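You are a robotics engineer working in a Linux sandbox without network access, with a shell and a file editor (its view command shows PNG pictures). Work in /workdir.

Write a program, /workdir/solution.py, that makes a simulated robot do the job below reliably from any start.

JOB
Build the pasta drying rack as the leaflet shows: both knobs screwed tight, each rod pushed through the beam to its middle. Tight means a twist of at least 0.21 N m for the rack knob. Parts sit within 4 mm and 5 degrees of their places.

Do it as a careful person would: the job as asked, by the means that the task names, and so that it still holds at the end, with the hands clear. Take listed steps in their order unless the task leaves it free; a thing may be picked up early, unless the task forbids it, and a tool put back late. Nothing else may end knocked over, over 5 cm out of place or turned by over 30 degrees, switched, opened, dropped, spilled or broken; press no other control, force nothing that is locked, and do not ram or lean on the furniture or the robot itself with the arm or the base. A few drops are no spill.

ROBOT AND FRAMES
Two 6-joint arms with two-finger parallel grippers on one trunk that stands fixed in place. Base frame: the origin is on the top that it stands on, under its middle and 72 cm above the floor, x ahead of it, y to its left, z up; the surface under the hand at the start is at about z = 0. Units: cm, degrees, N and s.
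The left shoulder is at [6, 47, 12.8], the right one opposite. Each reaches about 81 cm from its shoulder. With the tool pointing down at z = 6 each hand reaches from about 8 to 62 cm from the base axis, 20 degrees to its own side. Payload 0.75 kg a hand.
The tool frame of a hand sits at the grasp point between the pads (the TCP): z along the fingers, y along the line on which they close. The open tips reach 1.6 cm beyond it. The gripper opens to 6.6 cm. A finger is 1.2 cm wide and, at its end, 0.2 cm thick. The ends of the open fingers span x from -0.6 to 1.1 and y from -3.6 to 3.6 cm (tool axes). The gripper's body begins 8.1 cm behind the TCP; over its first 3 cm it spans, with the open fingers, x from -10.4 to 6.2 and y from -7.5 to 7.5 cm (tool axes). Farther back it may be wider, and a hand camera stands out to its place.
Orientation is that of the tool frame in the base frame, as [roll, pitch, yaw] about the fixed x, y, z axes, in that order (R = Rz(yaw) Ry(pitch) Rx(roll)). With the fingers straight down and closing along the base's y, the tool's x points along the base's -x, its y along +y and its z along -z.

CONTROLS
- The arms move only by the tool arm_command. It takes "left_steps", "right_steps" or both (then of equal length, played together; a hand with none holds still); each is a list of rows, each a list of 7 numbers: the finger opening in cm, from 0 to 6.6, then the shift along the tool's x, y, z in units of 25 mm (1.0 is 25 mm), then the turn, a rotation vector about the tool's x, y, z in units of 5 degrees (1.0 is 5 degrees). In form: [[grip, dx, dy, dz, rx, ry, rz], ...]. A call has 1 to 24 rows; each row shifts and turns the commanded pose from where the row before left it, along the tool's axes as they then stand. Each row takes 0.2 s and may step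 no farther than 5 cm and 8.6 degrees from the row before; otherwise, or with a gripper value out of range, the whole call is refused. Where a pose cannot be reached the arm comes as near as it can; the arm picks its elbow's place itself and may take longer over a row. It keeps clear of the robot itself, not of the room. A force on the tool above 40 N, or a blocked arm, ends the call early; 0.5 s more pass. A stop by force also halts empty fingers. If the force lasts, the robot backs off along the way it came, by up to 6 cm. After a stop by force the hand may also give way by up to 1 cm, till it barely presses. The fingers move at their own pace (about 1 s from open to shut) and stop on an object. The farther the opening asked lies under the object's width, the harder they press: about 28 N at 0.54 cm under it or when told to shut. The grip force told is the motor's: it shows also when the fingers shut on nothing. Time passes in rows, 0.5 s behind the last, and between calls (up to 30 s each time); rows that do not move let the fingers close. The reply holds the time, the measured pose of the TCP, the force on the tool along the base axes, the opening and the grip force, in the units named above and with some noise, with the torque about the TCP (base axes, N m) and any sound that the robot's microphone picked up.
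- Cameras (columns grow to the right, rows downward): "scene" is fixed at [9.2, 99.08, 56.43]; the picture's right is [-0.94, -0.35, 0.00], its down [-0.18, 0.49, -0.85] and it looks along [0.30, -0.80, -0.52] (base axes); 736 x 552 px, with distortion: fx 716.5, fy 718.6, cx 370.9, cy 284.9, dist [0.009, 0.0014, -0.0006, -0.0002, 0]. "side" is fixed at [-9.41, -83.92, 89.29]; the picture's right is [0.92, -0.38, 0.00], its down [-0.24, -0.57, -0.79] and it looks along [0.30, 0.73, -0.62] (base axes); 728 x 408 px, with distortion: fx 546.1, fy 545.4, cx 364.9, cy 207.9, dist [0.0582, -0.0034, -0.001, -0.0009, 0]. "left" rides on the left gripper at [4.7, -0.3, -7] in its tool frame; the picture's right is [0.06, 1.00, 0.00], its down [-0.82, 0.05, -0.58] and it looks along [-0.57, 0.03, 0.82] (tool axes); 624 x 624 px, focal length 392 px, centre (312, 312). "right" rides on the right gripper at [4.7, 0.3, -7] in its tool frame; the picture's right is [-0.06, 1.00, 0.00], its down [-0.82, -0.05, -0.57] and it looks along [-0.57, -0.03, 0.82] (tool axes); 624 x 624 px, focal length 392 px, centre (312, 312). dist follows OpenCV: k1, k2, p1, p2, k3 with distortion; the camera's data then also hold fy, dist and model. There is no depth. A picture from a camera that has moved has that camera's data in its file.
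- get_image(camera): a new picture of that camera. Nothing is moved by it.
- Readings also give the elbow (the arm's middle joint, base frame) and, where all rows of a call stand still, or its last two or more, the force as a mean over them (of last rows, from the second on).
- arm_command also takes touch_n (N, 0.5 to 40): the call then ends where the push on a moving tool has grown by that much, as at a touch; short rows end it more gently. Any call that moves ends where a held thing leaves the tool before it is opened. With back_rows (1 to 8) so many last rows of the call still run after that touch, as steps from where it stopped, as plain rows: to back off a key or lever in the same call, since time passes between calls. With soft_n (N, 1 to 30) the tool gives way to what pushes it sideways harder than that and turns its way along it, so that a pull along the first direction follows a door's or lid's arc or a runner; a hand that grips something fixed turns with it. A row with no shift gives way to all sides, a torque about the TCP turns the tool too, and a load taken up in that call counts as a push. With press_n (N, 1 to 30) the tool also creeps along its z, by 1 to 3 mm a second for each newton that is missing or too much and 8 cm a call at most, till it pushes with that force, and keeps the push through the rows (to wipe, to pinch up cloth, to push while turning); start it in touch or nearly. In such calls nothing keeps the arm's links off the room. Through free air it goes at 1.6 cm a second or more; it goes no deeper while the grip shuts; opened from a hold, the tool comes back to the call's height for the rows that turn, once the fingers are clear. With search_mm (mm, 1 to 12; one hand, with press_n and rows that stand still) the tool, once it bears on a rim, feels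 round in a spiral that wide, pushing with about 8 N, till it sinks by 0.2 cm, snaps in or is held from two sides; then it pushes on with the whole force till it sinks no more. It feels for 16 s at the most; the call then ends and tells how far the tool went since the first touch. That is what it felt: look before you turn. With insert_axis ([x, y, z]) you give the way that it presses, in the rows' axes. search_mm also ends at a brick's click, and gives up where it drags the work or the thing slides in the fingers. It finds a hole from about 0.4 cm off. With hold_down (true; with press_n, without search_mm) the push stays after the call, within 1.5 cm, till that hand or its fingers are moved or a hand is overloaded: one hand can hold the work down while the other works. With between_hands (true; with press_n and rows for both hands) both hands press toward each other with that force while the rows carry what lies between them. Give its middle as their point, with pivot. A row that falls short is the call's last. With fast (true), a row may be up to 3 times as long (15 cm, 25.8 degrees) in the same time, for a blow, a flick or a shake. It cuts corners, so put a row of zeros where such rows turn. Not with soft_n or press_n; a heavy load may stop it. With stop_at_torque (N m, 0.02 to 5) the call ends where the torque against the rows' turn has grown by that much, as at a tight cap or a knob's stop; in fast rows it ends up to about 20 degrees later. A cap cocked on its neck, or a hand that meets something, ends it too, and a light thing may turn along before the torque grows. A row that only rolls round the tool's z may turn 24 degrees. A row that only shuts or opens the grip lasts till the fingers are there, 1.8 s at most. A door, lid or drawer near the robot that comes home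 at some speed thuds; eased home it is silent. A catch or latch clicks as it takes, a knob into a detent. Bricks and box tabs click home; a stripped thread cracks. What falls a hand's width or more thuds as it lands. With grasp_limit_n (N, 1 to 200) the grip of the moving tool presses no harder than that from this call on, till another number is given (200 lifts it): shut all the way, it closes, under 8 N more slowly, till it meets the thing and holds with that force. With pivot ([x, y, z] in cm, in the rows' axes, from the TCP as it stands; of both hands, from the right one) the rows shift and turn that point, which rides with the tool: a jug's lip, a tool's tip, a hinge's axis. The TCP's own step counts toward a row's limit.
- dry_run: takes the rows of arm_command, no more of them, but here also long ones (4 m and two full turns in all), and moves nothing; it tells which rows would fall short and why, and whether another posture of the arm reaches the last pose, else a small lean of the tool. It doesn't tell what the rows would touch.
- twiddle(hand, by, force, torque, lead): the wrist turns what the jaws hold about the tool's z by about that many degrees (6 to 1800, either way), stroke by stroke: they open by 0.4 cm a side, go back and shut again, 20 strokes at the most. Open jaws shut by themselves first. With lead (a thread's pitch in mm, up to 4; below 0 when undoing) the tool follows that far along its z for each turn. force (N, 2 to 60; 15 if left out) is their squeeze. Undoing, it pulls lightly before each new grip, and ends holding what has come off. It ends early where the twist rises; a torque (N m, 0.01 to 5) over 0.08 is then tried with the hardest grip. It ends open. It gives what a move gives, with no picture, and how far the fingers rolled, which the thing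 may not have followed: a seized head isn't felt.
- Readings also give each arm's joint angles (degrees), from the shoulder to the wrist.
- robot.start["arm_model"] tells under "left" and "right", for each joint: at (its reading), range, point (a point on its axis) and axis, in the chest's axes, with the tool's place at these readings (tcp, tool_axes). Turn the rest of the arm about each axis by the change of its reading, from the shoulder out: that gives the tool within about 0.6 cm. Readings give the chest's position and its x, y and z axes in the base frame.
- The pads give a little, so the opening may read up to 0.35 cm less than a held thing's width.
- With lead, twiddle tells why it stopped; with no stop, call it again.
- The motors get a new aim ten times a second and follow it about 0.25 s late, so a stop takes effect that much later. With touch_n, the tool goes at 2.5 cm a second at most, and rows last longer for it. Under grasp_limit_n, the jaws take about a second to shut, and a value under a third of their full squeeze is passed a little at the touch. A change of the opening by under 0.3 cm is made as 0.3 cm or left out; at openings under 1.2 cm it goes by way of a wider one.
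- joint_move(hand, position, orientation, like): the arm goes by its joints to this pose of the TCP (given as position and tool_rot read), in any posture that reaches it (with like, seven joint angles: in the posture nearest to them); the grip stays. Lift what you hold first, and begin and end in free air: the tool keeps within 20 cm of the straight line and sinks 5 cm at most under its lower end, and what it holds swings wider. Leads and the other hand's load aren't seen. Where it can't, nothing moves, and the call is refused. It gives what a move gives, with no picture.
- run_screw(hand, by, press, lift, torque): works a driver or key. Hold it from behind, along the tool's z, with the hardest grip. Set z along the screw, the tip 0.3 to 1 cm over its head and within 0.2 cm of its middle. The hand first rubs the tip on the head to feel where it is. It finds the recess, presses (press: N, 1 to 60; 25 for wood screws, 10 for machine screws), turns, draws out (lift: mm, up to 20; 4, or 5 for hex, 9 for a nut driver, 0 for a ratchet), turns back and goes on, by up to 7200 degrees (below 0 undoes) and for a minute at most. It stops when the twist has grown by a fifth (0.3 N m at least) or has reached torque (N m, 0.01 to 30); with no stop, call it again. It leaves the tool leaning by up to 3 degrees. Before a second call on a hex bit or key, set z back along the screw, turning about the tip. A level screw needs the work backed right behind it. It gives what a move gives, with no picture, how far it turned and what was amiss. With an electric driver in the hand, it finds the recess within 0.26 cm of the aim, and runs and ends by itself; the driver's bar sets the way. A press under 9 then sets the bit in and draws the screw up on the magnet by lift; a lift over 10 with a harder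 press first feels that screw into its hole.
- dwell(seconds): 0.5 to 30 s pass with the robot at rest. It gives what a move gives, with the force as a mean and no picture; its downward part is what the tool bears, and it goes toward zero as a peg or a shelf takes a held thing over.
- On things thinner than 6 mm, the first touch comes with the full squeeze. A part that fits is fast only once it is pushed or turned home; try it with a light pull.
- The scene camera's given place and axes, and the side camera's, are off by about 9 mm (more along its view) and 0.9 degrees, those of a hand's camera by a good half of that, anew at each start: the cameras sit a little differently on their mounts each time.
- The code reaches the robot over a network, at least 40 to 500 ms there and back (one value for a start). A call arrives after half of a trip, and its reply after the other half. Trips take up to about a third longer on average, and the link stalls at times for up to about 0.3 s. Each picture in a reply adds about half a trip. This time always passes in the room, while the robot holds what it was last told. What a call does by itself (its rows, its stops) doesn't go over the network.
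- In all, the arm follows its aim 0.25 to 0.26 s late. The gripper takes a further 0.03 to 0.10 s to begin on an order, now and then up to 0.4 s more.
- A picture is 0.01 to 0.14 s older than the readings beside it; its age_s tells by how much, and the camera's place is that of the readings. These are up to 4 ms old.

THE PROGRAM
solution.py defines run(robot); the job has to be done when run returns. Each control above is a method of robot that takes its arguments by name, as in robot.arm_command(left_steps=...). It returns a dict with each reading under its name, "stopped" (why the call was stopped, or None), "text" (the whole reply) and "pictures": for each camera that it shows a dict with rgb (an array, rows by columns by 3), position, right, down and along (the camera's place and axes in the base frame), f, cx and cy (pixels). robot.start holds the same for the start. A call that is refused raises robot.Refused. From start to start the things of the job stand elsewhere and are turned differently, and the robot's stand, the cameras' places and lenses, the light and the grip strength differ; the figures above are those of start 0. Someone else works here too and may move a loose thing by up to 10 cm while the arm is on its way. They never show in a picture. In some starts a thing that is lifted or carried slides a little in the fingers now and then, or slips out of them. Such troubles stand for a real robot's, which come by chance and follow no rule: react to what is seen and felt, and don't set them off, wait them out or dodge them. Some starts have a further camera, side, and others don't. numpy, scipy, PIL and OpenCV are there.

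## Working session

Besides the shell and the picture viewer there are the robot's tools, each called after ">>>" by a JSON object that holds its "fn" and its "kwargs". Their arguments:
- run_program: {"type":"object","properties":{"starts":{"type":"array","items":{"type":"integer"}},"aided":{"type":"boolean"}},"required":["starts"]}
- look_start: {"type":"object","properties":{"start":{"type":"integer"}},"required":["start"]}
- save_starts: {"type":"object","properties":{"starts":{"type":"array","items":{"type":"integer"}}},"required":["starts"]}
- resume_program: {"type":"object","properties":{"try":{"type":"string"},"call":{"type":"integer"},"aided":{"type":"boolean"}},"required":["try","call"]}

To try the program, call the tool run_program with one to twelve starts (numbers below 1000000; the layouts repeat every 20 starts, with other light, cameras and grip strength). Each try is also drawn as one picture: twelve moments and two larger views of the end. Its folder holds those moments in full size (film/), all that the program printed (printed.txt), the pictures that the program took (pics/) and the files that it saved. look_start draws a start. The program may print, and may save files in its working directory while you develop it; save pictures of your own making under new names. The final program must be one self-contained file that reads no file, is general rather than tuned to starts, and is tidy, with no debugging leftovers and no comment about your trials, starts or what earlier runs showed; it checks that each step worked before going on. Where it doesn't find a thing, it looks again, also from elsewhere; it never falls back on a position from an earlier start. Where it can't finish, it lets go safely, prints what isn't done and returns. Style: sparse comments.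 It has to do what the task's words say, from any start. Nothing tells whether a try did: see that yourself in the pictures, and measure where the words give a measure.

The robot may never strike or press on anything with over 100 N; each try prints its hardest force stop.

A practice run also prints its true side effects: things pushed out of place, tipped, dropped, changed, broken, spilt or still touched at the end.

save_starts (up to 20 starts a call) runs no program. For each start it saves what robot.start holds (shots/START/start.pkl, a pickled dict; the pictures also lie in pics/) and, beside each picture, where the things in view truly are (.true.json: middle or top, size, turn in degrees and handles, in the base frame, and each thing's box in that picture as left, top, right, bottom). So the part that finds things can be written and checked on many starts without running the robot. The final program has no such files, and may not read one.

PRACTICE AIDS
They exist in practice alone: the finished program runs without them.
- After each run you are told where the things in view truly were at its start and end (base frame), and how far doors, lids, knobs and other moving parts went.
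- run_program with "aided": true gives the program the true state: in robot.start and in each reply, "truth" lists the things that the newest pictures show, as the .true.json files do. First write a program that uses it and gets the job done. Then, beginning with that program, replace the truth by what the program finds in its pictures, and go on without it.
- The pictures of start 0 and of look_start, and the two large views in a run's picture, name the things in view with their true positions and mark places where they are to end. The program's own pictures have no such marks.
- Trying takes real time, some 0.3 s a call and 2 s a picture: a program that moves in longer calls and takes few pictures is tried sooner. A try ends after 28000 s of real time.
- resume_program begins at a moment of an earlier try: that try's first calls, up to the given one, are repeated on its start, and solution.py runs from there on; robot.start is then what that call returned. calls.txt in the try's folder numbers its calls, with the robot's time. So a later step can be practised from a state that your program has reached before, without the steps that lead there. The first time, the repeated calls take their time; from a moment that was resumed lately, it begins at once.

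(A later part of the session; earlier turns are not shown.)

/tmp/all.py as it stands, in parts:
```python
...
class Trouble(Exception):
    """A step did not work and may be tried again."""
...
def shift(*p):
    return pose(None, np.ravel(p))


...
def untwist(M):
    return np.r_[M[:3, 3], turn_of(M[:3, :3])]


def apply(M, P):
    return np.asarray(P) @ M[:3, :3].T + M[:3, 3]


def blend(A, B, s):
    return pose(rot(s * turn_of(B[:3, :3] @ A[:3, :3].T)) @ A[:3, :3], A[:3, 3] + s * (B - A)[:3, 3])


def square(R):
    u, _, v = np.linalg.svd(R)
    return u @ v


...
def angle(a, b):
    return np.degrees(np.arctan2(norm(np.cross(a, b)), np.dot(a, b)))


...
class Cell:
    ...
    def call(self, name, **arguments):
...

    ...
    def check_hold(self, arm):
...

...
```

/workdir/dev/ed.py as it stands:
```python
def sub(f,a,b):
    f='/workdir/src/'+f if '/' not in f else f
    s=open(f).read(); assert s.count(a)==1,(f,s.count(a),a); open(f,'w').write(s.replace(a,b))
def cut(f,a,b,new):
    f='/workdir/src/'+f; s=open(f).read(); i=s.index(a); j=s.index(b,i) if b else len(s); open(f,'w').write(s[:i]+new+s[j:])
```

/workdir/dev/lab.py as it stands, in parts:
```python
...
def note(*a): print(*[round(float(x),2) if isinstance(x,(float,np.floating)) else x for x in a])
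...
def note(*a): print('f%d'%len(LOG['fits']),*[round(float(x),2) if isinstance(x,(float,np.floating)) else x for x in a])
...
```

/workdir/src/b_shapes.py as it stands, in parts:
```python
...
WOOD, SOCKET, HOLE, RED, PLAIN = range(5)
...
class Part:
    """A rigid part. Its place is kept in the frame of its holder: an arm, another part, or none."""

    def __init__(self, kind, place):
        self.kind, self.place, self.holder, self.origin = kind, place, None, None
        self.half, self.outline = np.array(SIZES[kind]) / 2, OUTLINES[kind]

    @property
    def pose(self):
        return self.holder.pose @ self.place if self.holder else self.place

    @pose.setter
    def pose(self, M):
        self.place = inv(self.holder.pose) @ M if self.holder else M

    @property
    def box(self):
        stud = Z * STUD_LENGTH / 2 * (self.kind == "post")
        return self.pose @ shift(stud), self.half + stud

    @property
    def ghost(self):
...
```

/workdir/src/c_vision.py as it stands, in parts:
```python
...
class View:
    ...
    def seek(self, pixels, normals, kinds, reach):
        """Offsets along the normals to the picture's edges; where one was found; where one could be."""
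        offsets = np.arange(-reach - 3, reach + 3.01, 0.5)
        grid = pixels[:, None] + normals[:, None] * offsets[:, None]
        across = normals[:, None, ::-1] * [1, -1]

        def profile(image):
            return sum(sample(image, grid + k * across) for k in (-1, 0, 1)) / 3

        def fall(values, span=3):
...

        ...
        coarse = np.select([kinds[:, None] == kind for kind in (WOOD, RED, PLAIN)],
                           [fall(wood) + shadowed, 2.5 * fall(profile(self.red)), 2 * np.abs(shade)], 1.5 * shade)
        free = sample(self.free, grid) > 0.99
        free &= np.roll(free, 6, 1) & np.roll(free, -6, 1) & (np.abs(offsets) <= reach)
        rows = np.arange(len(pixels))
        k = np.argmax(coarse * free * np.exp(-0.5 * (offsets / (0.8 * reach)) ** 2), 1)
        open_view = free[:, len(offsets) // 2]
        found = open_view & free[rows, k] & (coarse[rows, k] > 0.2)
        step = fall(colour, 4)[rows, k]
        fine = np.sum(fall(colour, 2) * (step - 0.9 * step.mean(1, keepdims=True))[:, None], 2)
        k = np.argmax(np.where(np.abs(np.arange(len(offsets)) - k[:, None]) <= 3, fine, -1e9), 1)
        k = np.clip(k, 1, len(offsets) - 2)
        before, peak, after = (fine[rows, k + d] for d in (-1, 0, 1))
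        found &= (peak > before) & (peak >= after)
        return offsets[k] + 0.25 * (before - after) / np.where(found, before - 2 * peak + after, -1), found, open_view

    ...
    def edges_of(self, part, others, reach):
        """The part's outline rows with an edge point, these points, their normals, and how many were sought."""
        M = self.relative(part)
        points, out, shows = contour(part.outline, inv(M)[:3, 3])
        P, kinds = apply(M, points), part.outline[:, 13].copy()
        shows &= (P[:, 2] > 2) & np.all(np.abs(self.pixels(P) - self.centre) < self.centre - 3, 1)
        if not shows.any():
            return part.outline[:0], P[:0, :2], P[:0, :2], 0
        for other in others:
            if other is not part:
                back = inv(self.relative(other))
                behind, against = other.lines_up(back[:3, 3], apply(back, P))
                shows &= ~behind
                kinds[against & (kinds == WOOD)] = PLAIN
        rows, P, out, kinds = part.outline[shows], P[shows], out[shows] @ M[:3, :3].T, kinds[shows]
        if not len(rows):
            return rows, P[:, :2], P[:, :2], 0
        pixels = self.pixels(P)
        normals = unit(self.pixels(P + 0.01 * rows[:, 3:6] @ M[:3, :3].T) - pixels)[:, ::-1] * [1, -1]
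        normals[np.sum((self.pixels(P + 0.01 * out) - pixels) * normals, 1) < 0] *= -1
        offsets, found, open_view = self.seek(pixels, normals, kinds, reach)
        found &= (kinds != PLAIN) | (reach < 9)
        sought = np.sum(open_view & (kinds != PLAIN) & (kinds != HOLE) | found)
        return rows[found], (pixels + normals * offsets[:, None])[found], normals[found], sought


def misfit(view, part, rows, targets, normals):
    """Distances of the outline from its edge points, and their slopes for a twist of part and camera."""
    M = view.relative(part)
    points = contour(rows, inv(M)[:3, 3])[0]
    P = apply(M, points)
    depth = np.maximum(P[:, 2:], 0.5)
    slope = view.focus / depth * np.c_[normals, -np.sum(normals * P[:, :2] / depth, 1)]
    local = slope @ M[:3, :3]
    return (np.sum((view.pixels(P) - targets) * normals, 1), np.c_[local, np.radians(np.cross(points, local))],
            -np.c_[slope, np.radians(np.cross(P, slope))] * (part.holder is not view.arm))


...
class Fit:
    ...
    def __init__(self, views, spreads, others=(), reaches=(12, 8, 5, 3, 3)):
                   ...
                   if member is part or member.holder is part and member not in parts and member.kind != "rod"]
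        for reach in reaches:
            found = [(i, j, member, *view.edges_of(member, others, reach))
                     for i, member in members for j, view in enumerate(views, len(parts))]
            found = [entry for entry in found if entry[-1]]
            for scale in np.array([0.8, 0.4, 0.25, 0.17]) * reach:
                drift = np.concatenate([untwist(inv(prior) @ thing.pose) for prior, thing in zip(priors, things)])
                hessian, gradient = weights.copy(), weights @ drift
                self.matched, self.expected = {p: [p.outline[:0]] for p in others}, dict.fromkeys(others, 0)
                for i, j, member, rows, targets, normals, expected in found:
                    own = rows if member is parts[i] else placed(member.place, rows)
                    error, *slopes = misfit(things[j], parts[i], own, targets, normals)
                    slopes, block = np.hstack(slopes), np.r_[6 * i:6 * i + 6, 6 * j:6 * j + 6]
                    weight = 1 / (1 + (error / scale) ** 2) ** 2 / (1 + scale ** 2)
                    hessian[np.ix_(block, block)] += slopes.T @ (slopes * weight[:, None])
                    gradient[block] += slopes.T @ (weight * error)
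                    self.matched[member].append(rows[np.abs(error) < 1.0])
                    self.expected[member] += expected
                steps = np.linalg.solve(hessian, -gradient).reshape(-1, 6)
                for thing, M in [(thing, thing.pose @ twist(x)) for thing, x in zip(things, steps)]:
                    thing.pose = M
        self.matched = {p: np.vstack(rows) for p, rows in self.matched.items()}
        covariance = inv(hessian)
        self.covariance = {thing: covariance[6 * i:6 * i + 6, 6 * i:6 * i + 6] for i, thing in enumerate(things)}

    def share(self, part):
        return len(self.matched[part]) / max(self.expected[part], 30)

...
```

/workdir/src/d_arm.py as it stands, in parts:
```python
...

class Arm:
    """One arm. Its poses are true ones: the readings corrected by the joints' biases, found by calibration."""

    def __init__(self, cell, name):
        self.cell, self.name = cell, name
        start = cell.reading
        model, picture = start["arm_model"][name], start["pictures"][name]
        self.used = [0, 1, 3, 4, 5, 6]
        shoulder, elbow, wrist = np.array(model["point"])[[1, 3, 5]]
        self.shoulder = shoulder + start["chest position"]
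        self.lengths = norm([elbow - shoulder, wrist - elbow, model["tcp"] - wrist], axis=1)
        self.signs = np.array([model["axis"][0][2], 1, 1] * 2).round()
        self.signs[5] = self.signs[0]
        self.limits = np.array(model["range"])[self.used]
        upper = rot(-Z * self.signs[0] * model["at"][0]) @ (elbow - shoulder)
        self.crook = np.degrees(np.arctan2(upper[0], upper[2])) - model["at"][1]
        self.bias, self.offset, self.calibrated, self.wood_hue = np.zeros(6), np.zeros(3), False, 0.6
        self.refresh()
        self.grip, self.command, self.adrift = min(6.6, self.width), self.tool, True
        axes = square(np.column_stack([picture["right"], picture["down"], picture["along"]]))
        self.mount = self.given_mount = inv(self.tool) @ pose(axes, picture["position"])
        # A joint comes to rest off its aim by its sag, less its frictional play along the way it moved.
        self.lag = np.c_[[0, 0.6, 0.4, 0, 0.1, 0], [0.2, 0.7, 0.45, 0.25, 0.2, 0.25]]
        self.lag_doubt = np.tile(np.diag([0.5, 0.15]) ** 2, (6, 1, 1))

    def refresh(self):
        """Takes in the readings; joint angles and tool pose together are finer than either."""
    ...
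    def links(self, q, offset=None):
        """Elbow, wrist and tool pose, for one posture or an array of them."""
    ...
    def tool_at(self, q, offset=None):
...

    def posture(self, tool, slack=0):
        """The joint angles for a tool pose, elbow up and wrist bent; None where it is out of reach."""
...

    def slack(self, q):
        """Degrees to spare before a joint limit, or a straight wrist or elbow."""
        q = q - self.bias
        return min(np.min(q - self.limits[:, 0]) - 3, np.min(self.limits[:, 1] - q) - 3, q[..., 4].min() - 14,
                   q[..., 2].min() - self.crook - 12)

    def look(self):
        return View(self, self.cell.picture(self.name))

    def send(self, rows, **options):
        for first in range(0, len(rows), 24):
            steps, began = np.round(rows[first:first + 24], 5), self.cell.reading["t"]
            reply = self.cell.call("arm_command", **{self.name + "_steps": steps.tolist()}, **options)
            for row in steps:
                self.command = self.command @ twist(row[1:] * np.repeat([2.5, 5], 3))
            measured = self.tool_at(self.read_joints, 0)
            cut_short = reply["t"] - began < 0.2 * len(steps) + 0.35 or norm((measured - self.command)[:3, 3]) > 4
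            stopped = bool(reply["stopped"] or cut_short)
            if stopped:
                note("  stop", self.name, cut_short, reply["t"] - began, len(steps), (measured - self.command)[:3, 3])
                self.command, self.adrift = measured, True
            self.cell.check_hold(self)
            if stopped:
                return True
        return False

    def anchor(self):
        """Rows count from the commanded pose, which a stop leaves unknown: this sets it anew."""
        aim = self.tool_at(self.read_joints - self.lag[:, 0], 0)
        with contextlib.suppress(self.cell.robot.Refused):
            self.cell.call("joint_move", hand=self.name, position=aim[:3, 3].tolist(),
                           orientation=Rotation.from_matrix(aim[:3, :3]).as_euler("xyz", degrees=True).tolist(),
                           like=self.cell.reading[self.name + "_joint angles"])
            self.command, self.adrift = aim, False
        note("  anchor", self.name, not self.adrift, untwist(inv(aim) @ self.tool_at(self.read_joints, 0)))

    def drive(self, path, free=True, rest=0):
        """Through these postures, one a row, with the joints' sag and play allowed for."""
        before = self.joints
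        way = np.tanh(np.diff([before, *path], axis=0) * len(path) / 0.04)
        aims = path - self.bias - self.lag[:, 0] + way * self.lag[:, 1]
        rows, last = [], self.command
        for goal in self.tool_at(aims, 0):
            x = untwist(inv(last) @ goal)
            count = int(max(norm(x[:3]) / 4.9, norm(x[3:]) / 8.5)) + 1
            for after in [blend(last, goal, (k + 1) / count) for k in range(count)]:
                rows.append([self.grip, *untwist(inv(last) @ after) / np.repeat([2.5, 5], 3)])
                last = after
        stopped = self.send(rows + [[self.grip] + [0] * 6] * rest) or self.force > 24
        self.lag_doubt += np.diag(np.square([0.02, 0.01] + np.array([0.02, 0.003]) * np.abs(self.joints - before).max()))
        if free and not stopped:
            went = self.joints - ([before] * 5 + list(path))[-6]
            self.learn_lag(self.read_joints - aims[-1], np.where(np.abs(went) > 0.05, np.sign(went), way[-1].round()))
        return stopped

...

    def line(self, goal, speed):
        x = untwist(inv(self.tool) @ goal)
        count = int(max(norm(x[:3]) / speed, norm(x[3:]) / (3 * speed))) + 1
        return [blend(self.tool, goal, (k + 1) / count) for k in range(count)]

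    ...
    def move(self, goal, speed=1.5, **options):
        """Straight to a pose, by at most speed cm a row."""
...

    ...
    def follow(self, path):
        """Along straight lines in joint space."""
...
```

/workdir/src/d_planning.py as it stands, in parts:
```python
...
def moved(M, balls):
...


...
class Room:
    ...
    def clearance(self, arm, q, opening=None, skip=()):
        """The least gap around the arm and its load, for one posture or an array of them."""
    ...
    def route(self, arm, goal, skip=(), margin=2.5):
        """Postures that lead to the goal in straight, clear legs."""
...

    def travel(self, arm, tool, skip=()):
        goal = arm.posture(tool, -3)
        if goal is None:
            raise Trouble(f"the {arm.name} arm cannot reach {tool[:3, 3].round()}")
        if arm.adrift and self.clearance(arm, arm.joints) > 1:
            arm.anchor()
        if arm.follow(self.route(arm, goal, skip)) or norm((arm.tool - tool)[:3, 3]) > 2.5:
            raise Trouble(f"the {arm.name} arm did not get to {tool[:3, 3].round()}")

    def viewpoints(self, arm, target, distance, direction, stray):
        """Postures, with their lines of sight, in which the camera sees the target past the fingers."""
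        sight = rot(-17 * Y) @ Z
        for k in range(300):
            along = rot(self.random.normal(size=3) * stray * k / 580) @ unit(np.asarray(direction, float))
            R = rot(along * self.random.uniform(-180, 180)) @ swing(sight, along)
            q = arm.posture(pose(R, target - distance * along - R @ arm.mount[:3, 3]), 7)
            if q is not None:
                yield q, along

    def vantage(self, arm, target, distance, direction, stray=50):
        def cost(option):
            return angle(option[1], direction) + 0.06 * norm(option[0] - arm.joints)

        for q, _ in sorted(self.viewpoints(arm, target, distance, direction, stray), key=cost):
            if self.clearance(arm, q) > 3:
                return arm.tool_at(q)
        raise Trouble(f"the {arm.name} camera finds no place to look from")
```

View /workdir/pics/a.png

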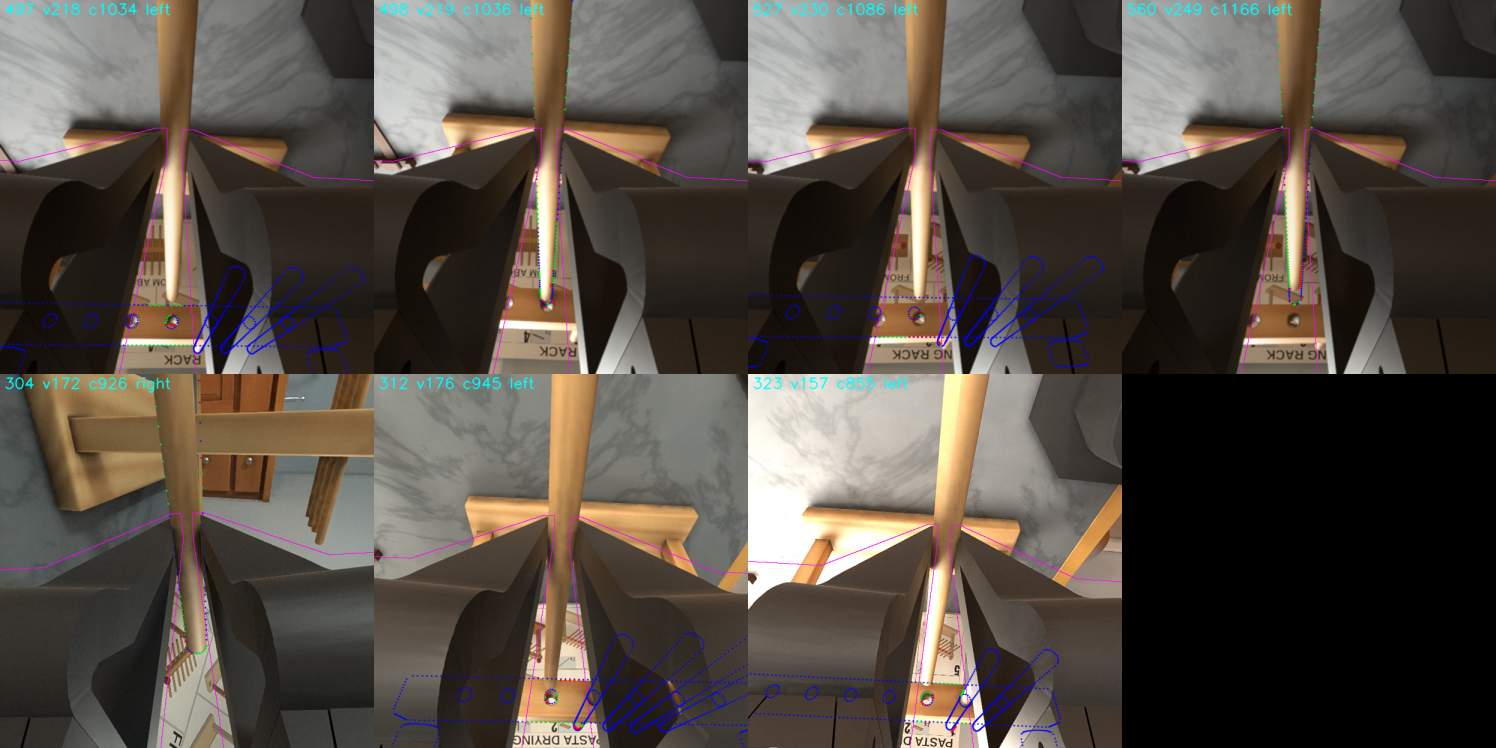

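```bash
cd /workdir/dev; cat > e1.py <<'E'
from ed import *
# ---- arm
sub('d_arm.py','''# Arms

class Arm:''','''# Arms

SAG = np.array([0, 0.58, 0.45, 1.4, 0.6, 0])


class Arm:''')
sub('d_arm.py','''        # A joint comes to rest off its aim by its sag, less its frictional play along the way it moved.
        self.lag = np.c_[[0, 0.6, 0.4, 0, 0.1, 0], [0.2, 0.7, 0.45, 0.25, 0.2, 0.25]]
        self.lag_doubt = np.tile(np.diag([0.5, 0.15]) ** 2, (6, 1, 1))
''','''        # A joint comes to rest off its aim by its sag, less its frictional play along the way it moved.
        # Both grow with the weight on it; lag holds what is left of the two, learnt from each move.
        self.lag = np.tile([0, 0.17], (6, 1))
        self.lag_doubt = np.tile(np.diag([0.3, 0.1]) ** 2, (6, 1, 1))
''')
cut('d_arm.py','    def slack(self, q):','    def look(self):','''    def slack(self, q):
        """Degrees to spare before a joint limit, a straight or folded arm, or a wrist over the shoulder."""
        outreach = self.lengths[:2] @ np.sin(np.radians([q[1] + self.crook, q[1] + q[2]]))
        q = q - self.bias
        return min(np.min(q - self.limits[:, 0]) - 3, np.min(self.limits[:, 1] - q) - 3,
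                   q[4] - 14, q[2] - self.crook - 12, 157 - q[2], 2 * outreach - 10)

    def burden(self, q):
        """The arm's weight on each joint, in units of a 30 cm lever."""
        elbow, _, tool = self.links(q[..., None, :] + np.eye(7, 6, -1))
        height = (tool @ [0, 0, -10, 1])[..., 2] + elbow[..., 2] / 2
        return np.degrees(height[..., :1] - height[..., 1:]) / 30

''')
cut('d_arm.py','    def anchor(self):','    def line(self','''    def anchor(self, lift=0):
        """Rows count from the commanded pose, which a stop leaves unknown: this sets it anew."""
        aim = shift(lift * Z) @ self.tool_at(self.read_joints - SAG * self.burden(self.joints), 0)
        with contextlib.suppress(self.cell.robot.Refused):
            self.cell.call("joint_move", hand=self.name, position=aim[:3, 3].tolist(),
                           orientation=Rotation.from_matrix(aim[:3, :3]).as_euler("xyz", degrees=True).tolist(),
                           like=self.cell.reading[self.name + "_joint angles"])
            self.command, self.adrift, self.lag[:, 0] = aim, False, 0
        note("  anchor", self.name, not self.adrift, untwist(inv(aim) @ self.tool_at(self.read_joints, 0)))

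    def drive(self, path, free=True, rest=0):
        """Through these postures, one a row, with the joints' sag and play allowed for."""
        before, burden = self.joints, self.burden(path)
        way = np.tanh(np.diff([before, *path], axis=0) * len(path) / 0.04)
        sag, play = SAG * burden, 0.3 * np.abs(burden)
        aims = path - self.bias - sag - self.lag[:, 0] + way * (play + self.lag[:, 1])
        rows, last = [], self.command
        for goal in self.tool_at(aims, 0):
            x = untwist(inv(last) @ goal)
            count = int(max(norm(x[:3]) / 4.9, norm(x[3:]) / 8.5)) + 1
            for after in [blend(last, goal, (k + 1) / count) for k in range(count)]:
                rows.append([self.grip, *untwist(inv(last) @ after) / np.repeat([2.5, 5], 3)])
                last = after
        stopped = self.send(rows + [[self.grip] + [0] * 6] * rest) or self.force > 24
        self.lag_doubt += np.diag(np.square([0.04, 0.01] + np.array([0.01, 0.002]) * min(np.abs(self.joints - before).max(), 25)))
        if free and not stopped:
            went = self.joints - ([before] * 5 + list(path))[-6]
            ways = np.where(np.abs(went) > 0.05, np.sign(went), way[-1].round())
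            self.learn_lag(self.read_joints - aims[-1] - sag[-1] + ways * play[-1], ways)
        return stopped

    def learn_lag(self, offsets, ways):
        for j in np.flatnonzero(ways):
            slope, doubt = np.array([1, -ways[j]]), self.lag_doubt[j]
            gain = doubt @ slope / (slope @ doubt @ slope + 0.08 ** 2)
            self.lag[j] += gain * np.clip(offsets[j] - slope @ self.lag[j], -1, 1)
            doubt -= np.outer(gain, slope @ doubt)
        self.lag[:, 1] = np.clip(self.lag[:, 1], 0, 0.6)
        self.adrift |= np.abs(self.lag[:, 0]).max() > 1.2

''')
# ---- planning
cut('d_planning.py','    def travel(self, arm','    def viewpoints','''    def travel(self, arm, tool, skip=()):
        goal = arm.posture(tool, -3)
        for lift in (0, 0, 5) if goal is not None else ():
            if arm.adrift and (lift or self.clearance(arm, arm.joints) > 1):
                arm.anchor(lift)
            if not arm.follow(self.route(arm, goal, skip)) and norm((arm.tool - tool)[:3, 3]) < 2.5:
                return
            arm.adrift = True
            if arm.blocked:
                break
        raise Trouble(f"the {arm.name} arm did not get to {tool[:3, 3].round()}")

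''')
sub('d_arm.py','''            stopped = bool(reply["stopped"] or cut_short)
            if stopped:''','''            self.blocked = bool(reply["stopped"]) or self.force > 24
            if reply["stopped"] or cut_short:''')
sub('d_arm.py','''            self.cell.check_hold(self)
            if stopped:
                return True''','''            self.cell.check_hold(self)
            if self.blocked or cut_short:
                return True''')
sub('d_arm.py''','''[0] * 6] * rest) or self.force > 24''','''[0] * 6] * rest)''')
sub('d_arm.py','self.grip, self.command, self.adrift = min(6.6, self.width), self.tool, True','self.grip, self.command, self.adrift, self.blocked = min(6.6, self.width), self.tool, True, False')
cut('d_planning.py','    def vantage(self',None,'''    def vantage(self, arm, points, distance, direction, stray=50):
        """A tool pose from which the camera looks about that way, with as many of the points in sight as can be."""
        points = np.reshape(points, (-1, 3))

        def cost(option):
            seen = apply(inv(arm.tool_at(option[0]) @ arm.mount), points)
            right, down = seen[:, :2].T / seen[:, 2]
            hidden = (np.maximum(np.abs(right), np.abs(down)) > 0.74) | (down > -0.27) & (np.abs(right) > 0.27)
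            return angle(option[1], direction) + 0.06 * norm(option[0] - arm.joints) + 50 * hidden.mean()

        for q, _ in sorted(self.viewpoints(arm, points.mean(0), distance, direction, stray), key=cost):
            if self.clearance(arm, q) > 3:
                return arm.tool_at(q)
        raise Trouble(f"the {arm.name} camera finds no place to look from")
''')
# ---- vision
sub('c_vision.py','''"""Offsets along the normals to the picture's edges; where one was found; where one could be."""''',
 '''"""Offsets along the normals to the picture's edges; where one is sharp, where blurred, where one could be."""''')
sub('c_vision.py','''        step = fall(colour, 4)[rows, k]
''','''        close, step = found & (np.abs(offsets[k]) <= 1.5), fall(colour, 4)[rows, k]
''')
sub('c_vision.py','''        return offsets[k] + 0.25 * (before - after) / np.where(found, before - 2 * peak + after, -1), found, open_view''',
'''        offsets = offsets[k] + 0.25 * (before - after) / np.where(found, before - 2 * peak + after, -1)
        return offsets, found, close & ~found, open_view''')
sub('c_vision.py','''"""The part's outline rows with an edge point, these points, their normals, and how many were sought."""''',
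 '''"""The part's outline rows with an edge point, these points, their normals, and the counts blurred and sought."""''')
sub('c_vision.py','return part.outline[:0], P[:0, :2], P[:0, :2], 0','return part.outline[:0], P[:0, :2], P[:0, :2], 0, 0')
sub('c_vision.py','return rows, P[:, :2], P[:, :2], 0','return rows, P[:, :2], P[:, :2], 0, 0')
cut('c_vision.py','        offsets, found, open_view = self.seek(','\n\ndef misfit','''        stride = np.maximum(8 / P[:, 2:], 1)
        offsets, found, blurred, open_view = self.seek(pixels, normals * stride, kinds, reach)
        found &= (kinds != PLAIN) | (reach < 9) | (part.holder is self.arm)
        due = open_view & (kinds != PLAIN) & (kinds != HOLE)
        targets = pixels + normals * stride * offsets[:, None]
        return rows[found], targets[found], (normals / stride)[found], np.sum(blurred & due), np.sum(due | found)
''')
sub('c_vision.py','''self.matched, self.expected = {p: [p.outline[:0]] for p in others}, dict.fromkeys(others, 0)
                for i, j, member, rows, targets, normals, expected in found:''','''self.matched, self.tally = {p: [p.outline[:0]] for p in others}, {p: np.zeros(2) for p in others}
                for i, j, member, rows, targets, normals, blurred, sought in found:''')
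sub('c_vision.py','''                    self.expected[member] += expected''','''                    self.tally[member] += np.sum(np.abs(error) < 1.2) + blurred, sought''')
sub('c_vision.py','''        return len(self.matched[part]) / max(self.expected[part], 30)''','''        return self.tally[part][0] / max(self.tally[part][1], 30)''')
sub('b_shapes.py','''    @property
    def ghost(self):''','''    @property
    def spine(self):
        """Points along its length."""
        return apply(self.pose, np.outer(np.linspace(-1, 1, 5), self.half * np.eye(3)[np.argmax(self.half)]))

    @property
    def ghost(self):''')
E
python3 e1.py; grep -n "edges_of" *.py; cat mock.py
```

```text
lab.py:76:        rows,t,n=view.edges_of(p,list(dict.fromkeys([*parts,*others])),reach)[:3]
t19.py:22:            rows,t,n,_=v.edges_of(k,[],3)
t23.py:12:            r,t,n,_=v.edges_of(c.base,[],3); e=misfit(v,c.base,r,t,n)[0]; E.append(e); S.append(f.share(c.base))
t9.py:18:        rows,tg,nm,ex=v.edges_of(base,[],3)
import sys,time; sys.path.insert(0,'/workdir/dev')
import lab
from lay import *
lab.note=lambda *a:None
class F:
    matched=type('D',(dict,),{'__missing__':lambda s,k:[0]})()
    def share(s,p): return 1
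    def doubt(s,p): return np.zeros(6)
def setq(a,q): a.joints=np.array(q); a.tool=a.tool_at(q)
def drive(a,path,*x,**k):
    c=a.cell; c.minslack=min(c.minslack,a.slack(path)); setq(a,path[-1])
def jaws(a,o):
    a.grip=o; a.width=o
    if o==0:
        near=min((p for p in a.cell.room.parts if p.kind!='base'),key=lambda p:box_distance(p.pose,p.half,np.r_[apply(a.tool,Z),0])); a.width=WIDTHS[near.kind]
def roll(a,d,s,**k):
    setq(a,a.joints+[0,0,0,0,0,d]); a.torque=.5; return 'stop_at_torque' in k
Arm.anchor=lambda a:None; Job.review_rods=lambda c:None
def inspect(c,kind,y):
    holder,place=c.seat(kind,y); d,dirs,_,_=INSPECTIONS[kind]; c.left.jaws(6.6)
    for x in dirs:
        c.look_at(c.left,(holder.pose@place)[:3,3],d,c.base.pose[:3,:3]@x,30)
        e=angle((holder.pose@place)[:3,3]-(c.left.tool@c.left.mount)[:3,3],c.base.pose[:3,:3]@x)
        if e>25: c.log.append(f'{kind}{e:.0f}')
    return np.zeros(6)
Job.inspect=inspect
Arm.drive=drive; Arm.jaws=jaws; Arm.look=lambda a:None; Arm.roll=roll
Cell.find_stud=lambda *a:None; Cell.call=lambda *a,**k:None; Cell.fit=lambda *a,**k:F(); Job.rack_gives_way=lambda *a:False
def survey(c): pass
Cell.survey=survey
offer=Job.offer
def of(c,r): c.log.append('H'); offer(c,r); None
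Job.offer=of
def n(*a):
    if a[0].strip() in('slide',): C.log.append(a[0].strip()[0]+' '.join(str(np.round(x,1)) for x in a[1:]))
lab.note=n
for s in (map(int,sys.argv[1:]) if sys.argv[1:] else range(20)):
    c,T=world(s); C=c; c.log=[]; c.minslack=99; t0=time.time()
    for a in c.arms: setq(a,a.posture(HOMES[a.name]))
    if len([p for p in c.room.parts if p.kind=='rod'])<7: print(s,'few parts',len(c.room.parts))
    for name,step,check,*w in c.steps():
        if name=='calibration': continue
        try: step(*w); assert not check or check(*w)
        except Trouble as e: c.log.append(f'FAIL {name}: {e}'); break
    print(s,'%.0fs'%(time.time()-t0),'slack %.0f'%c.minslack,*c.log)
```

```bash
cd /workdir; cp dev/runner.py solution.py; cat solution.py; wc -l src/*.py dev/lab.py dev/mock.py; cat src/a_geometry.py src/b_shapes.py
```

```text
import sys,time; sys.path.insert(0,'/workdir/dev')
from lab import *
def run(robot): play(Job(Counted(robot)))
   90 src/a_geometry.py
  123 src/b_shapes.py
  176 src/c_vision.py
   69 src/c_zfinding.py
  240 src/d_arm.py
  157 src/d_planning.py
  304 src/e_cell.py
  448 src/f_job.py
  114 dev/lab.py
   45 dev/mock.py
 1766 total
"""Builds the pasta drying rack: posts, beam, knobs, rods. Lengths in cm, angles in degrees."""
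import contextlib
import itertools

import cv2
import numpy as np
from scipy.linalg import block_diag
from scipy.spatial.transform import Rotation

X, Y, Z = np.eye(3)
DOWN = np.diag([-1.0, 1.0, -1.0])
inv = np.linalg.inv
norm = np.linalg.norm


class Trouble(Exception):
    """A step did not work and may be tried again."""


def unit(v):
    return v / np.maximum(norm(v, axis=-1, keepdims=True), 1e-9)


def rot(vector):
    return cv2.Rodrigues(np.radians(np.asarray(vector, float)))[0]


def turn_of(R):
    return Rotation.from_matrix(R).as_rotvec(degrees=True)


def pose(R=None, p=(0, 0, 0)):
    M = np.eye(4)
    M[:3, :3] = np.eye(3) if R is None else R
    M[:3, 3] = p
    return M


def shift(*p):
    return pose(None, np.ravel(p))


def twist(x):
    return pose(rot(x[3:]), x[:3])


def untwist(M):
    return np.r_[M[:3, 3], turn_of(M[:3, :3])]


def apply(M, P):
    return np.asarray(P) @ M[:3, :3].T + M[:3, 3]


def blend(A, B, s):
    return pose(rot(s * turn_of(B[:3, :3] @ A[:3, :3].T)) @ A[:3, :3], A[:3, 3] + s * (B - A)[:3, 3])


def square(R):
    u, _, v = np.linalg.svd(R)
    return u @ v


def heading(v):
    return np.degrees(np.arctan2(v[1], v[0]))


def angle(a, b):
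    return np.degrees(np.arctan2(norm(np.cross(a, b)), np.dot(a, b)))


def swing(a, b):
    """The least rotation that takes one direction to another."""
    return rot(unit(np.cross(a, b)) * angle(a, b))


def about(point, R):
    return pose(R, point - R @ point)


def spin(axis, degrees):
    """Rotation matrices about a base axis, for an array of angles."""
    a = np.radians(degrees)
    i, j = (axis + 1) % 3, (axis + 2) % 3
    R = np.zeros(np.shape(a) + (3, 3))
    R[..., axis, axis] = 1
    R[..., i, i] = R[..., j, j] = np.cos(a)
    R[..., j, i] = np.sin(a)
    R[..., i, j] = -np.sin(a)
    return R


# Outlines. A row holds: point, tangent, the normals of the two faces that meet, rounding, kind.

WOOD, SOCKET, HOLE, RED, PLAIN = range(5)


def edge(a, b, rounding, n1, n2, kind, step=0.4):
    count = max(4, int(norm(b - a) / step))
    points = a + np.outer((np.arange(count) + 0.5) / count, b - a)
    return np.hstack([points, np.tile(np.r_[unit(b - a), n1, n2, rounding, kind], (count, 1))])


def box_outline(size, rounding, centre=(0, 0, 0)):
    half, axes, rows = np.array(size) / 2 - rounding, np.eye(3), []
    for k, s, t in itertools.product(range(3), (-1, 1), (-1, 1)):
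        n1, n2 = s * axes[k - 1], t * axes[k - 2]
        middle, along = centre + half * (n1 + n2), half * axes[k]
        rows.append(edge(middle - along, middle + along, rounding, n1, n2, WOOD, 0.4 if half[k] > 3 else 0.2))
    return np.vstack(rows)


def socket_outline(centre):
    rows = []
    for n in (X, -X, Y, -Y):
        middle, along = centre - n * 1.33 - Z * 0.2, np.cross(n, Z) * 0.9
        rows.append(edge(middle - along, middle + along, 0.2, Z, n, SOCKET, 0.15))
    return np.vstack(rows)


def ring(centre, axis, radius, kind, rounding=0.0, count=16):
    u = unit(np.cross(axis, [0.3, 0.5, 0.8]))
    a = np.arange(count) * 2 * np.pi / count
    out = np.outer(np.cos(a), u) + np.outer(np.sin(a), np.cross(axis, u))
    return np.hstack([centre + radius * out, np.cross(axis, out), np.tile(axis, (count, 1)),
                      -out if kind == HOLE else out, np.tile([rounding, kind], (count, 1))])


def cylinder_outline(a, b, radius, kind, step=0.4):
    return np.vstack([edge(a, b, radius, 0 * X, 0 * X, kind, step), edge(b, a, radius, 0 * X, 0 * X, kind, step)])


def placed(M, rows):
    return np.hstack([apply(M, rows[:, :3]), rows[:, 3:12] @ np.kron(np.eye(3), M[:3, :3].T), rows[:, 12:]])


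def contour(rows, eye):
    """The outline's points as seen from eye, their outward normals, and which of them show."""
    point, tangent, n1, n2, rounding, kind = rows[:, :3], rows[:, 3:6], rows[:, 6:9], rows[:, 9:12], rows[:, 12], rows[:, 13]
    sight = unit(eye - point)
    out = unit(np.cross(tangent, sight))
    out[np.sum(out * (n2 + n1 * (kind != HOLE)[:, None]), 1) < 0] *= -1
    face1, face2 = np.sum(sight * n1, 1), np.sum(sight * n2, 1)
    shows = (np.sum(out * n1, 1) > -0.01) & (np.sum(out * n2, 1) > -0.01)
    shows = np.where(kind == HOLE, face1 > 0.72, shows)
    shows &= (kind != SOCKET) | (face1 > 0.3) & (face2 < -0.1)
    return point + rounding[:, None] * out, out, shows


SOCKET_Y, SOCKET_DEPTH = 14.0, 2.1
POST_LENGTH, STUD_LENGTH = 22.0, 3.9
HOLE_YS = 3.6 * np.arange(-3, 4)
ROD_LENGTH = 24.0

SIZES = {"base": (11, 32, 2.6), "beam": (2.8, 32, 2.8), "post": (2.2, 2.2, POST_LENGTH),
         "rod": (ROD_LENGTH, 1, 1), "knob": (3, 3, 2.4)}
OUTLINES = {
    "base": np.vstack([box_outline(SIZES["base"], 0.4)] +
                      [socket_outline(s * SOCKET_Y * Y + 1.3 * Z) for s in (-1, 1)]),
    "beam": np.vstack([box_outline(SIZES["beam"], 0.2)] +
                      [ring(s * SOCKET_Y * Y + 1.29 * n, n, 0.365, HOLE) for s in (-1, 1) for n in (Z, -Z)] +
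                      [ring(y * Y + 1.285 * n, n, 0.535, HOLE) for y in HOLE_YS for n in (X, -X)]),
    "post": box_outline(SIZES["post"], 0.15),
    "rod": np.vstack([cylinder_outline(-11.8 * X, 11.8 * X, 0.5, WOOD)] +
                     [ring(11.9 * n, n, 0.4, WOOD, 0.1, 24) for n in (X, -X)]),
    "knob": np.vstack([ring(0.84 * Z, Z, 1.09, RED, 0.38, 48), ring(-0.08 * Z, -Z, 1.09, RED, 0.38, 48),
                       cylinder_outline(-0.08 * Z, 0.84 * Z, 1.47, RED, 0.2)]),
}


class Part:
    """A rigid part. Its place is kept in the frame of its holder: an arm, another part, or none."""

    def __init__(self, kind, place):
        self.kind, self.place, self.holder, self.origin = kind, place, None, None
        self.half, self.outline = np.array(SIZES[kind]) / 2, OUTLINES[kind]

    @property
    def pose(self):
        return self.holder.pose @ self.place if self.holder else self.place

    @pose.setter
    def pose(self, M):
        self.place = inv(self.holder.pose) @ M if self.holder else M

    @property
    def box(self):
        stud = Z * STUD_LENGTH / 2 * (self.kind == "post")
        return self.pose @ shift(stud), self.half + stud

    @property
    def spine(self):
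        """Points along its length."""
        return apply(self.pose, np.outer(np.linspace(-1, 1, 5), self.half * np.eye(3)[np.argmax(self.half)]))

    @property
    def ghost(self):
        """Last known in mid-air, with nothing to hold it."""
        return not self.holder and self.place[2, 3] > 6

    def hand_to(self, holder):
        M = self.pose
        self.holder = holder
        self.pose = M

    def lines_up(self, eye, points):
        """Which points of its own frame are seen behind this part, and which against it."""
        ray = points - eye
        ray[np.abs(ray) < 1e-9] = 1e-9
        t = (np.array([-1, 1])[:, None, None] * (self.half + 0.1) - eye) / ray
        enter, leave = t.min(0).max(1), t.max(0).min(1)
        hit, nearer = (enter < leave) & (leave > 0), enter < 1 - 0.3 / norm(ray, axis=1)
        return hit & nearer, hit & ~nearer
```

```bash
cd /workdir; cat src/c_vision.py
```

```text
# Seeing

# One finger as the hand camera sees it, in the tool's frame with y counted from its pad.
FINGER = np.array([[0.8, 0, 1.65], [-0.2, 0, 1.65], [-2.2, 0.5, -5.5], [-2.2, 0.5, -9],
                   [-2.2, 12, -9], [1.4, 12, -2.4], [1.4, 3.0, -2.4], [0.8, 0.2, 1.65]])


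def sample(image, pixels):
    pixels = pixels.astype(np.float32)
    return cv2.remap(image, pixels[..., 0], pixels[..., 1], cv2.INTER_LINEAR)


class View:
    """One picture of a hand camera."""

    def __init__(self, arm, picture):
        self.arm, self.joints, self.rgb = arm, arm.read_joints, picture["rgb"]
        self.tool, self.width, self.pose = arm.tool, arm.width, arm.tool @ arm.mount
        self.focus, self.centre = picture["f"], np.array([picture["cx"], picture["cy"]]) - 0.5
        self.colour = cv2.GaussianBlur(self.rgb.astype(np.float32), (0, 0), 0.7)
        red, green, blue = cv2.split(self.colour)
        self.grey, self.red = (red + green + blue) / 3, (red - green) / (red + green + 20)
        self.hue = (red - green) / np.maximum(red - blue, 1)
        warmth = (red - blue) / (red + blue + 20) + np.interp(red, [120, 200, 225, 250], [-0.13, -0.07, -0.07, 0.03])
        self.wood = (np.clip(warmth / 0.14, 0, 1) * np.clip((arm.wood_hue + 0.16 - self.hue) / 0.06, 0, 1)).astype(np.float32)
        self.free = self.clear_of_fingers(arm)

    def clear_of_fingers(self, arm):
        free = np.ones(self.grey.shape, np.uint8)
        for side in (-1, 1):
            corners = self.project(apply(arm.tool, (FINGER + Y * arm.width / 2) * [1, side, 1]))
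            cv2.fillPoly(free, [corners.round().astype(np.int32)], 0)
        margin = 9 if arm.calibrated else 41
        return cv2.erode(free, np.ones((margin, margin), np.uint8)).astype(np.float32)

    def pixels(self, P):
        return self.focus * P[..., :2] / np.maximum(P[..., 2:], 0.5) + self.centre

    def project(self, points):
        return self.pixels(apply(inv(self.pose), points))

    def rays(self, pixels):
        flat = (np.asarray(pixels, float) - self.centre) / self.focus
        return unit(np.concatenate([flat, np.ones_like(flat[..., :1])], -1) @ self.pose[:3, :3].T)

    def seek(self, pixels, normals, kinds, reach):
        """Offsets along the normals to the picture's edges; where one is sharp, where blurred, where one could be."""
        offsets = np.arange(-reach - 3, reach + 3.01, 0.5)
        grid = pixels[:, None] + normals[:, None] * offsets[:, None]
        across = normals[:, None, ::-1] * [1, -1]

        def profile(image):
            return sum(sample(image, grid + k * across) for k in (-1, 0, 1)) / 3

        def fall(values, span=3):
            return np.roll(values, span, 1) - np.roll(values, -span, 1)

        colour, wood = profile(self.colour), profile(self.wood)
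        shade = fall(np.log(colour.mean(2) + 20))
        shadowed = 0.8 * np.minimum(np.abs(shade), 0.45) * np.roll(wood, 3, 1)
        coarse = np.select([kinds[:, None] == kind for kind in (WOOD, RED, PLAIN)],
                           [fall(wood) + shadowed, 2.5 * fall(profile(self.red)), 2 * np.abs(shade)], 1.5 * shade)
        free = sample(self.free, grid) > 0.99
        free &= np.roll(free, 6, 1) & np.roll(free, -6, 1) & (np.abs(offsets) <= reach)
        rows = np.arange(len(pixels))
        k = np.argmax(coarse * free * np.exp(-0.5 * (offsets / (0.8 * reach)) ** 2), 1)
        open_view = free[:, len(offsets) // 2]
        found = open_view & free[rows, k] & (coarse[rows, k] > 0.2)
        close, step = found & (np.abs(offsets[k]) <= 1.5), fall(colour, 4)[rows, k]
        fine = np.sum(fall(colour, 2) * (step - 0.9 * step.mean(1, keepdims=True))[:, None], 2)
        k = np.argmax(np.where(np.abs(np.arange(len(offsets)) - k[:, None]) <= 3, fine, -1e9), 1)
        k = np.clip(k, 1, len(offsets) - 2)
        before, peak, after = (fine[rows, k + d] for d in (-1, 0, 1))
        found &= (peak > before) & (peak >= after)
        offsets = offsets[k] + 0.25 * (before - after) / np.where(found, before - 2 * peak + after, -1)
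        return offsets, found, close & ~found, open_view

    def relative(self, part):
        """The part's pose in the camera's frame."""
        return inv(self.arm.mount) @ part.place if part.holder is self.arm else inv(self.pose) @ part.pose

    def edges_of(self, part, others, reach):
        """The part's outline rows with an edge point, these points, their normals, and the counts blurred and sought."""
        M = self.relative(part)
        points, out, shows = contour(part.outline, inv(M)[:3, 3])
        P, kinds = apply(M, points), part.outline[:, 13].copy()
        shows &= (P[:, 2] > 2) & np.all(np.abs(self.pixels(P) - self.centre) < self.centre - 3, 1)
        if not shows.any():
            return part.outline[:0], P[:0, :2], P[:0, :2], 0, 0
        for other in others:
            if other is not part:
                back = inv(self.relative(other))
                behind, against = other.lines_up(back[:3, 3], apply(back, P))
                shows &= ~behind
                kinds[against & (kinds == WOOD)] = PLAIN
        rows, P, out, kinds = part.outline[shows], P[shows], out[shows] @ M[:3, :3].T, kinds[shows]
        if not len(rows):
            return rows, P[:, :2], P[:, :2], 0, 0
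        pixels = self.pixels(P)
        normals = unit(self.pixels(P + 0.01 * rows[:, 3:6] @ M[:3, :3].T) - pixels)[:, ::-1] * [1, -1]
        normals[np.sum((self.pixels(P + 0.01 * out) - pixels) * normals, 1) < 0] *= -1
        stride = np.maximum(8 / P[:, 2:], 1)
        offsets, found, blurred, open_view = self.seek(pixels, normals * stride, kinds, reach)
        found &= (kinds != PLAIN) | (reach < 9) | (part.holder is self.arm)
        due = open_view & (kinds != PLAIN) & (kinds != HOLE)
        targets = pixels + normals * stride * offsets[:, None]
        return rows[found], targets[found], (normals / stride)[found], np.sum(blurred & due), np.sum(due | found)


def misfit(view, part, rows, targets, normals):
    """Distances of the outline from its edge points, and their slopes for a twist of part and camera."""
    M = view.relative(part)
    points = contour(rows, inv(M)[:3, 3])[0]
    P = apply(M, points)
    depth = np.maximum(P[:, 2:], 0.5)
    slope = view.focus / depth * np.c_[normals, -np.sum(normals * P[:, :2] / depth, 1)]
    local = slope @ M[:3, :3]
    return (np.sum((view.pixels(P) - targets) * normals, 1), np.c_[local, np.radians(np.cross(points, local))],
            -np.c_[slope, np.radians(np.cross(P, slope))] * (part.holder is not view.arm))


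FIXED = (1e-4,) * 6
STEADY = (0.04,) * 3 + (0.06,) * 3


def spread_about(frame, part, spread):
    """The covariance, in the part's frame, of shifts and turns that are independent in another frame."""
    M = inv(part.pose) @ frame
    carry = np.kron(np.eye(2), M[:3, :3])
    carry[:3, 3:] = np.radians(np.cross(M[:3, 3], M[:3, :3].T).T)
    return carry @ np.diag(np.square(spread)) @ carry.T


class Fit:
    """Moves parts and cameras, each within its spread, till the outlines lie on the pictures' edges."""

    def __init__(self, views, spreads, others=(), reaches=(12, 8, 5, 3, 3)):
        parts = [thing for thing in spreads if thing not in views]
        things = parts + list(views)
        priors = [thing.pose for thing in things]
        spreads = [spreads.get(thing, STEADY) for thing in things]
        weights = block_diag(*[inv(s if np.ndim(s) == 2 else np.diag(np.square(s))) for s in spreads])
        others = list(dict.fromkeys([*parts, *others]))
        members = [(i, member) for i, part in enumerate(parts) for member in others
                   if member is part or member.holder is part and member not in parts and member.kind != "rod"]
        for reach in reaches:
            found = [(i, j, member, *view.edges_of(member, others, reach))
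                     for i, member in members for j, view in enumerate(views, len(parts))]
            found = [entry for entry in found if entry[-1]]
            for scale in np.array([0.8, 0.4, 0.25, 0.17]) * reach:
                drift = np.concatenate([untwist(inv(prior) @ thing.pose) for prior, thing in zip(priors, things)])
                hessian, gradient = weights.copy(), weights @ drift
                self.matched, self.tally = {p: [p.outline[:0]] for p in others}, {p: np.zeros(2) for p in others}
                for i, j, member, rows, targets, normals, blurred, sought in found:
                    own = rows if member is parts[i] else placed(member.place, rows)
                    error, *slopes = misfit(things[j], parts[i], own, targets, normals)
                    slopes, block = np.hstack(slopes), np.r_[6 * i:6 * i + 6, 6 * j:6 * j + 6]
                    weight = 1 / (1 + (error / scale) ** 2) ** 2 / (1 + scale ** 2)
                    hessian[np.ix_(block, block)] += slopes.T @ (slopes * weight[:, None])
                    gradient[block] += slopes.T @ (weight * error)
                    self.matched[member].append(rows[np.abs(error) < 1.0])
                    self.tally[member] += np.sum(np.abs(error) < 1.2) + blurred, sought
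                steps = np.linalg.solve(hessian, -gradient).reshape(-1, 6)
                for thing, M in [(thing, thing.pose @ twist(x)) for thing, x in zip(things, steps)]:
                    thing.pose = M
        self.matched = {p: np.vstack(rows) for p, rows in self.matched.items()}
        covariance = inv(hessian)
        self.covariance = {thing: covariance[6 * i:6 * i + 6, 6 * i:6 * i + 6] for i, thing in enumerate(things)}

    def share(self, part):
        return self.tally[part][0] / max(self.tally[part][1], 30)

    def doubt(self, part):
        return np.sqrt(np.diag(self.covariance[part]))
```

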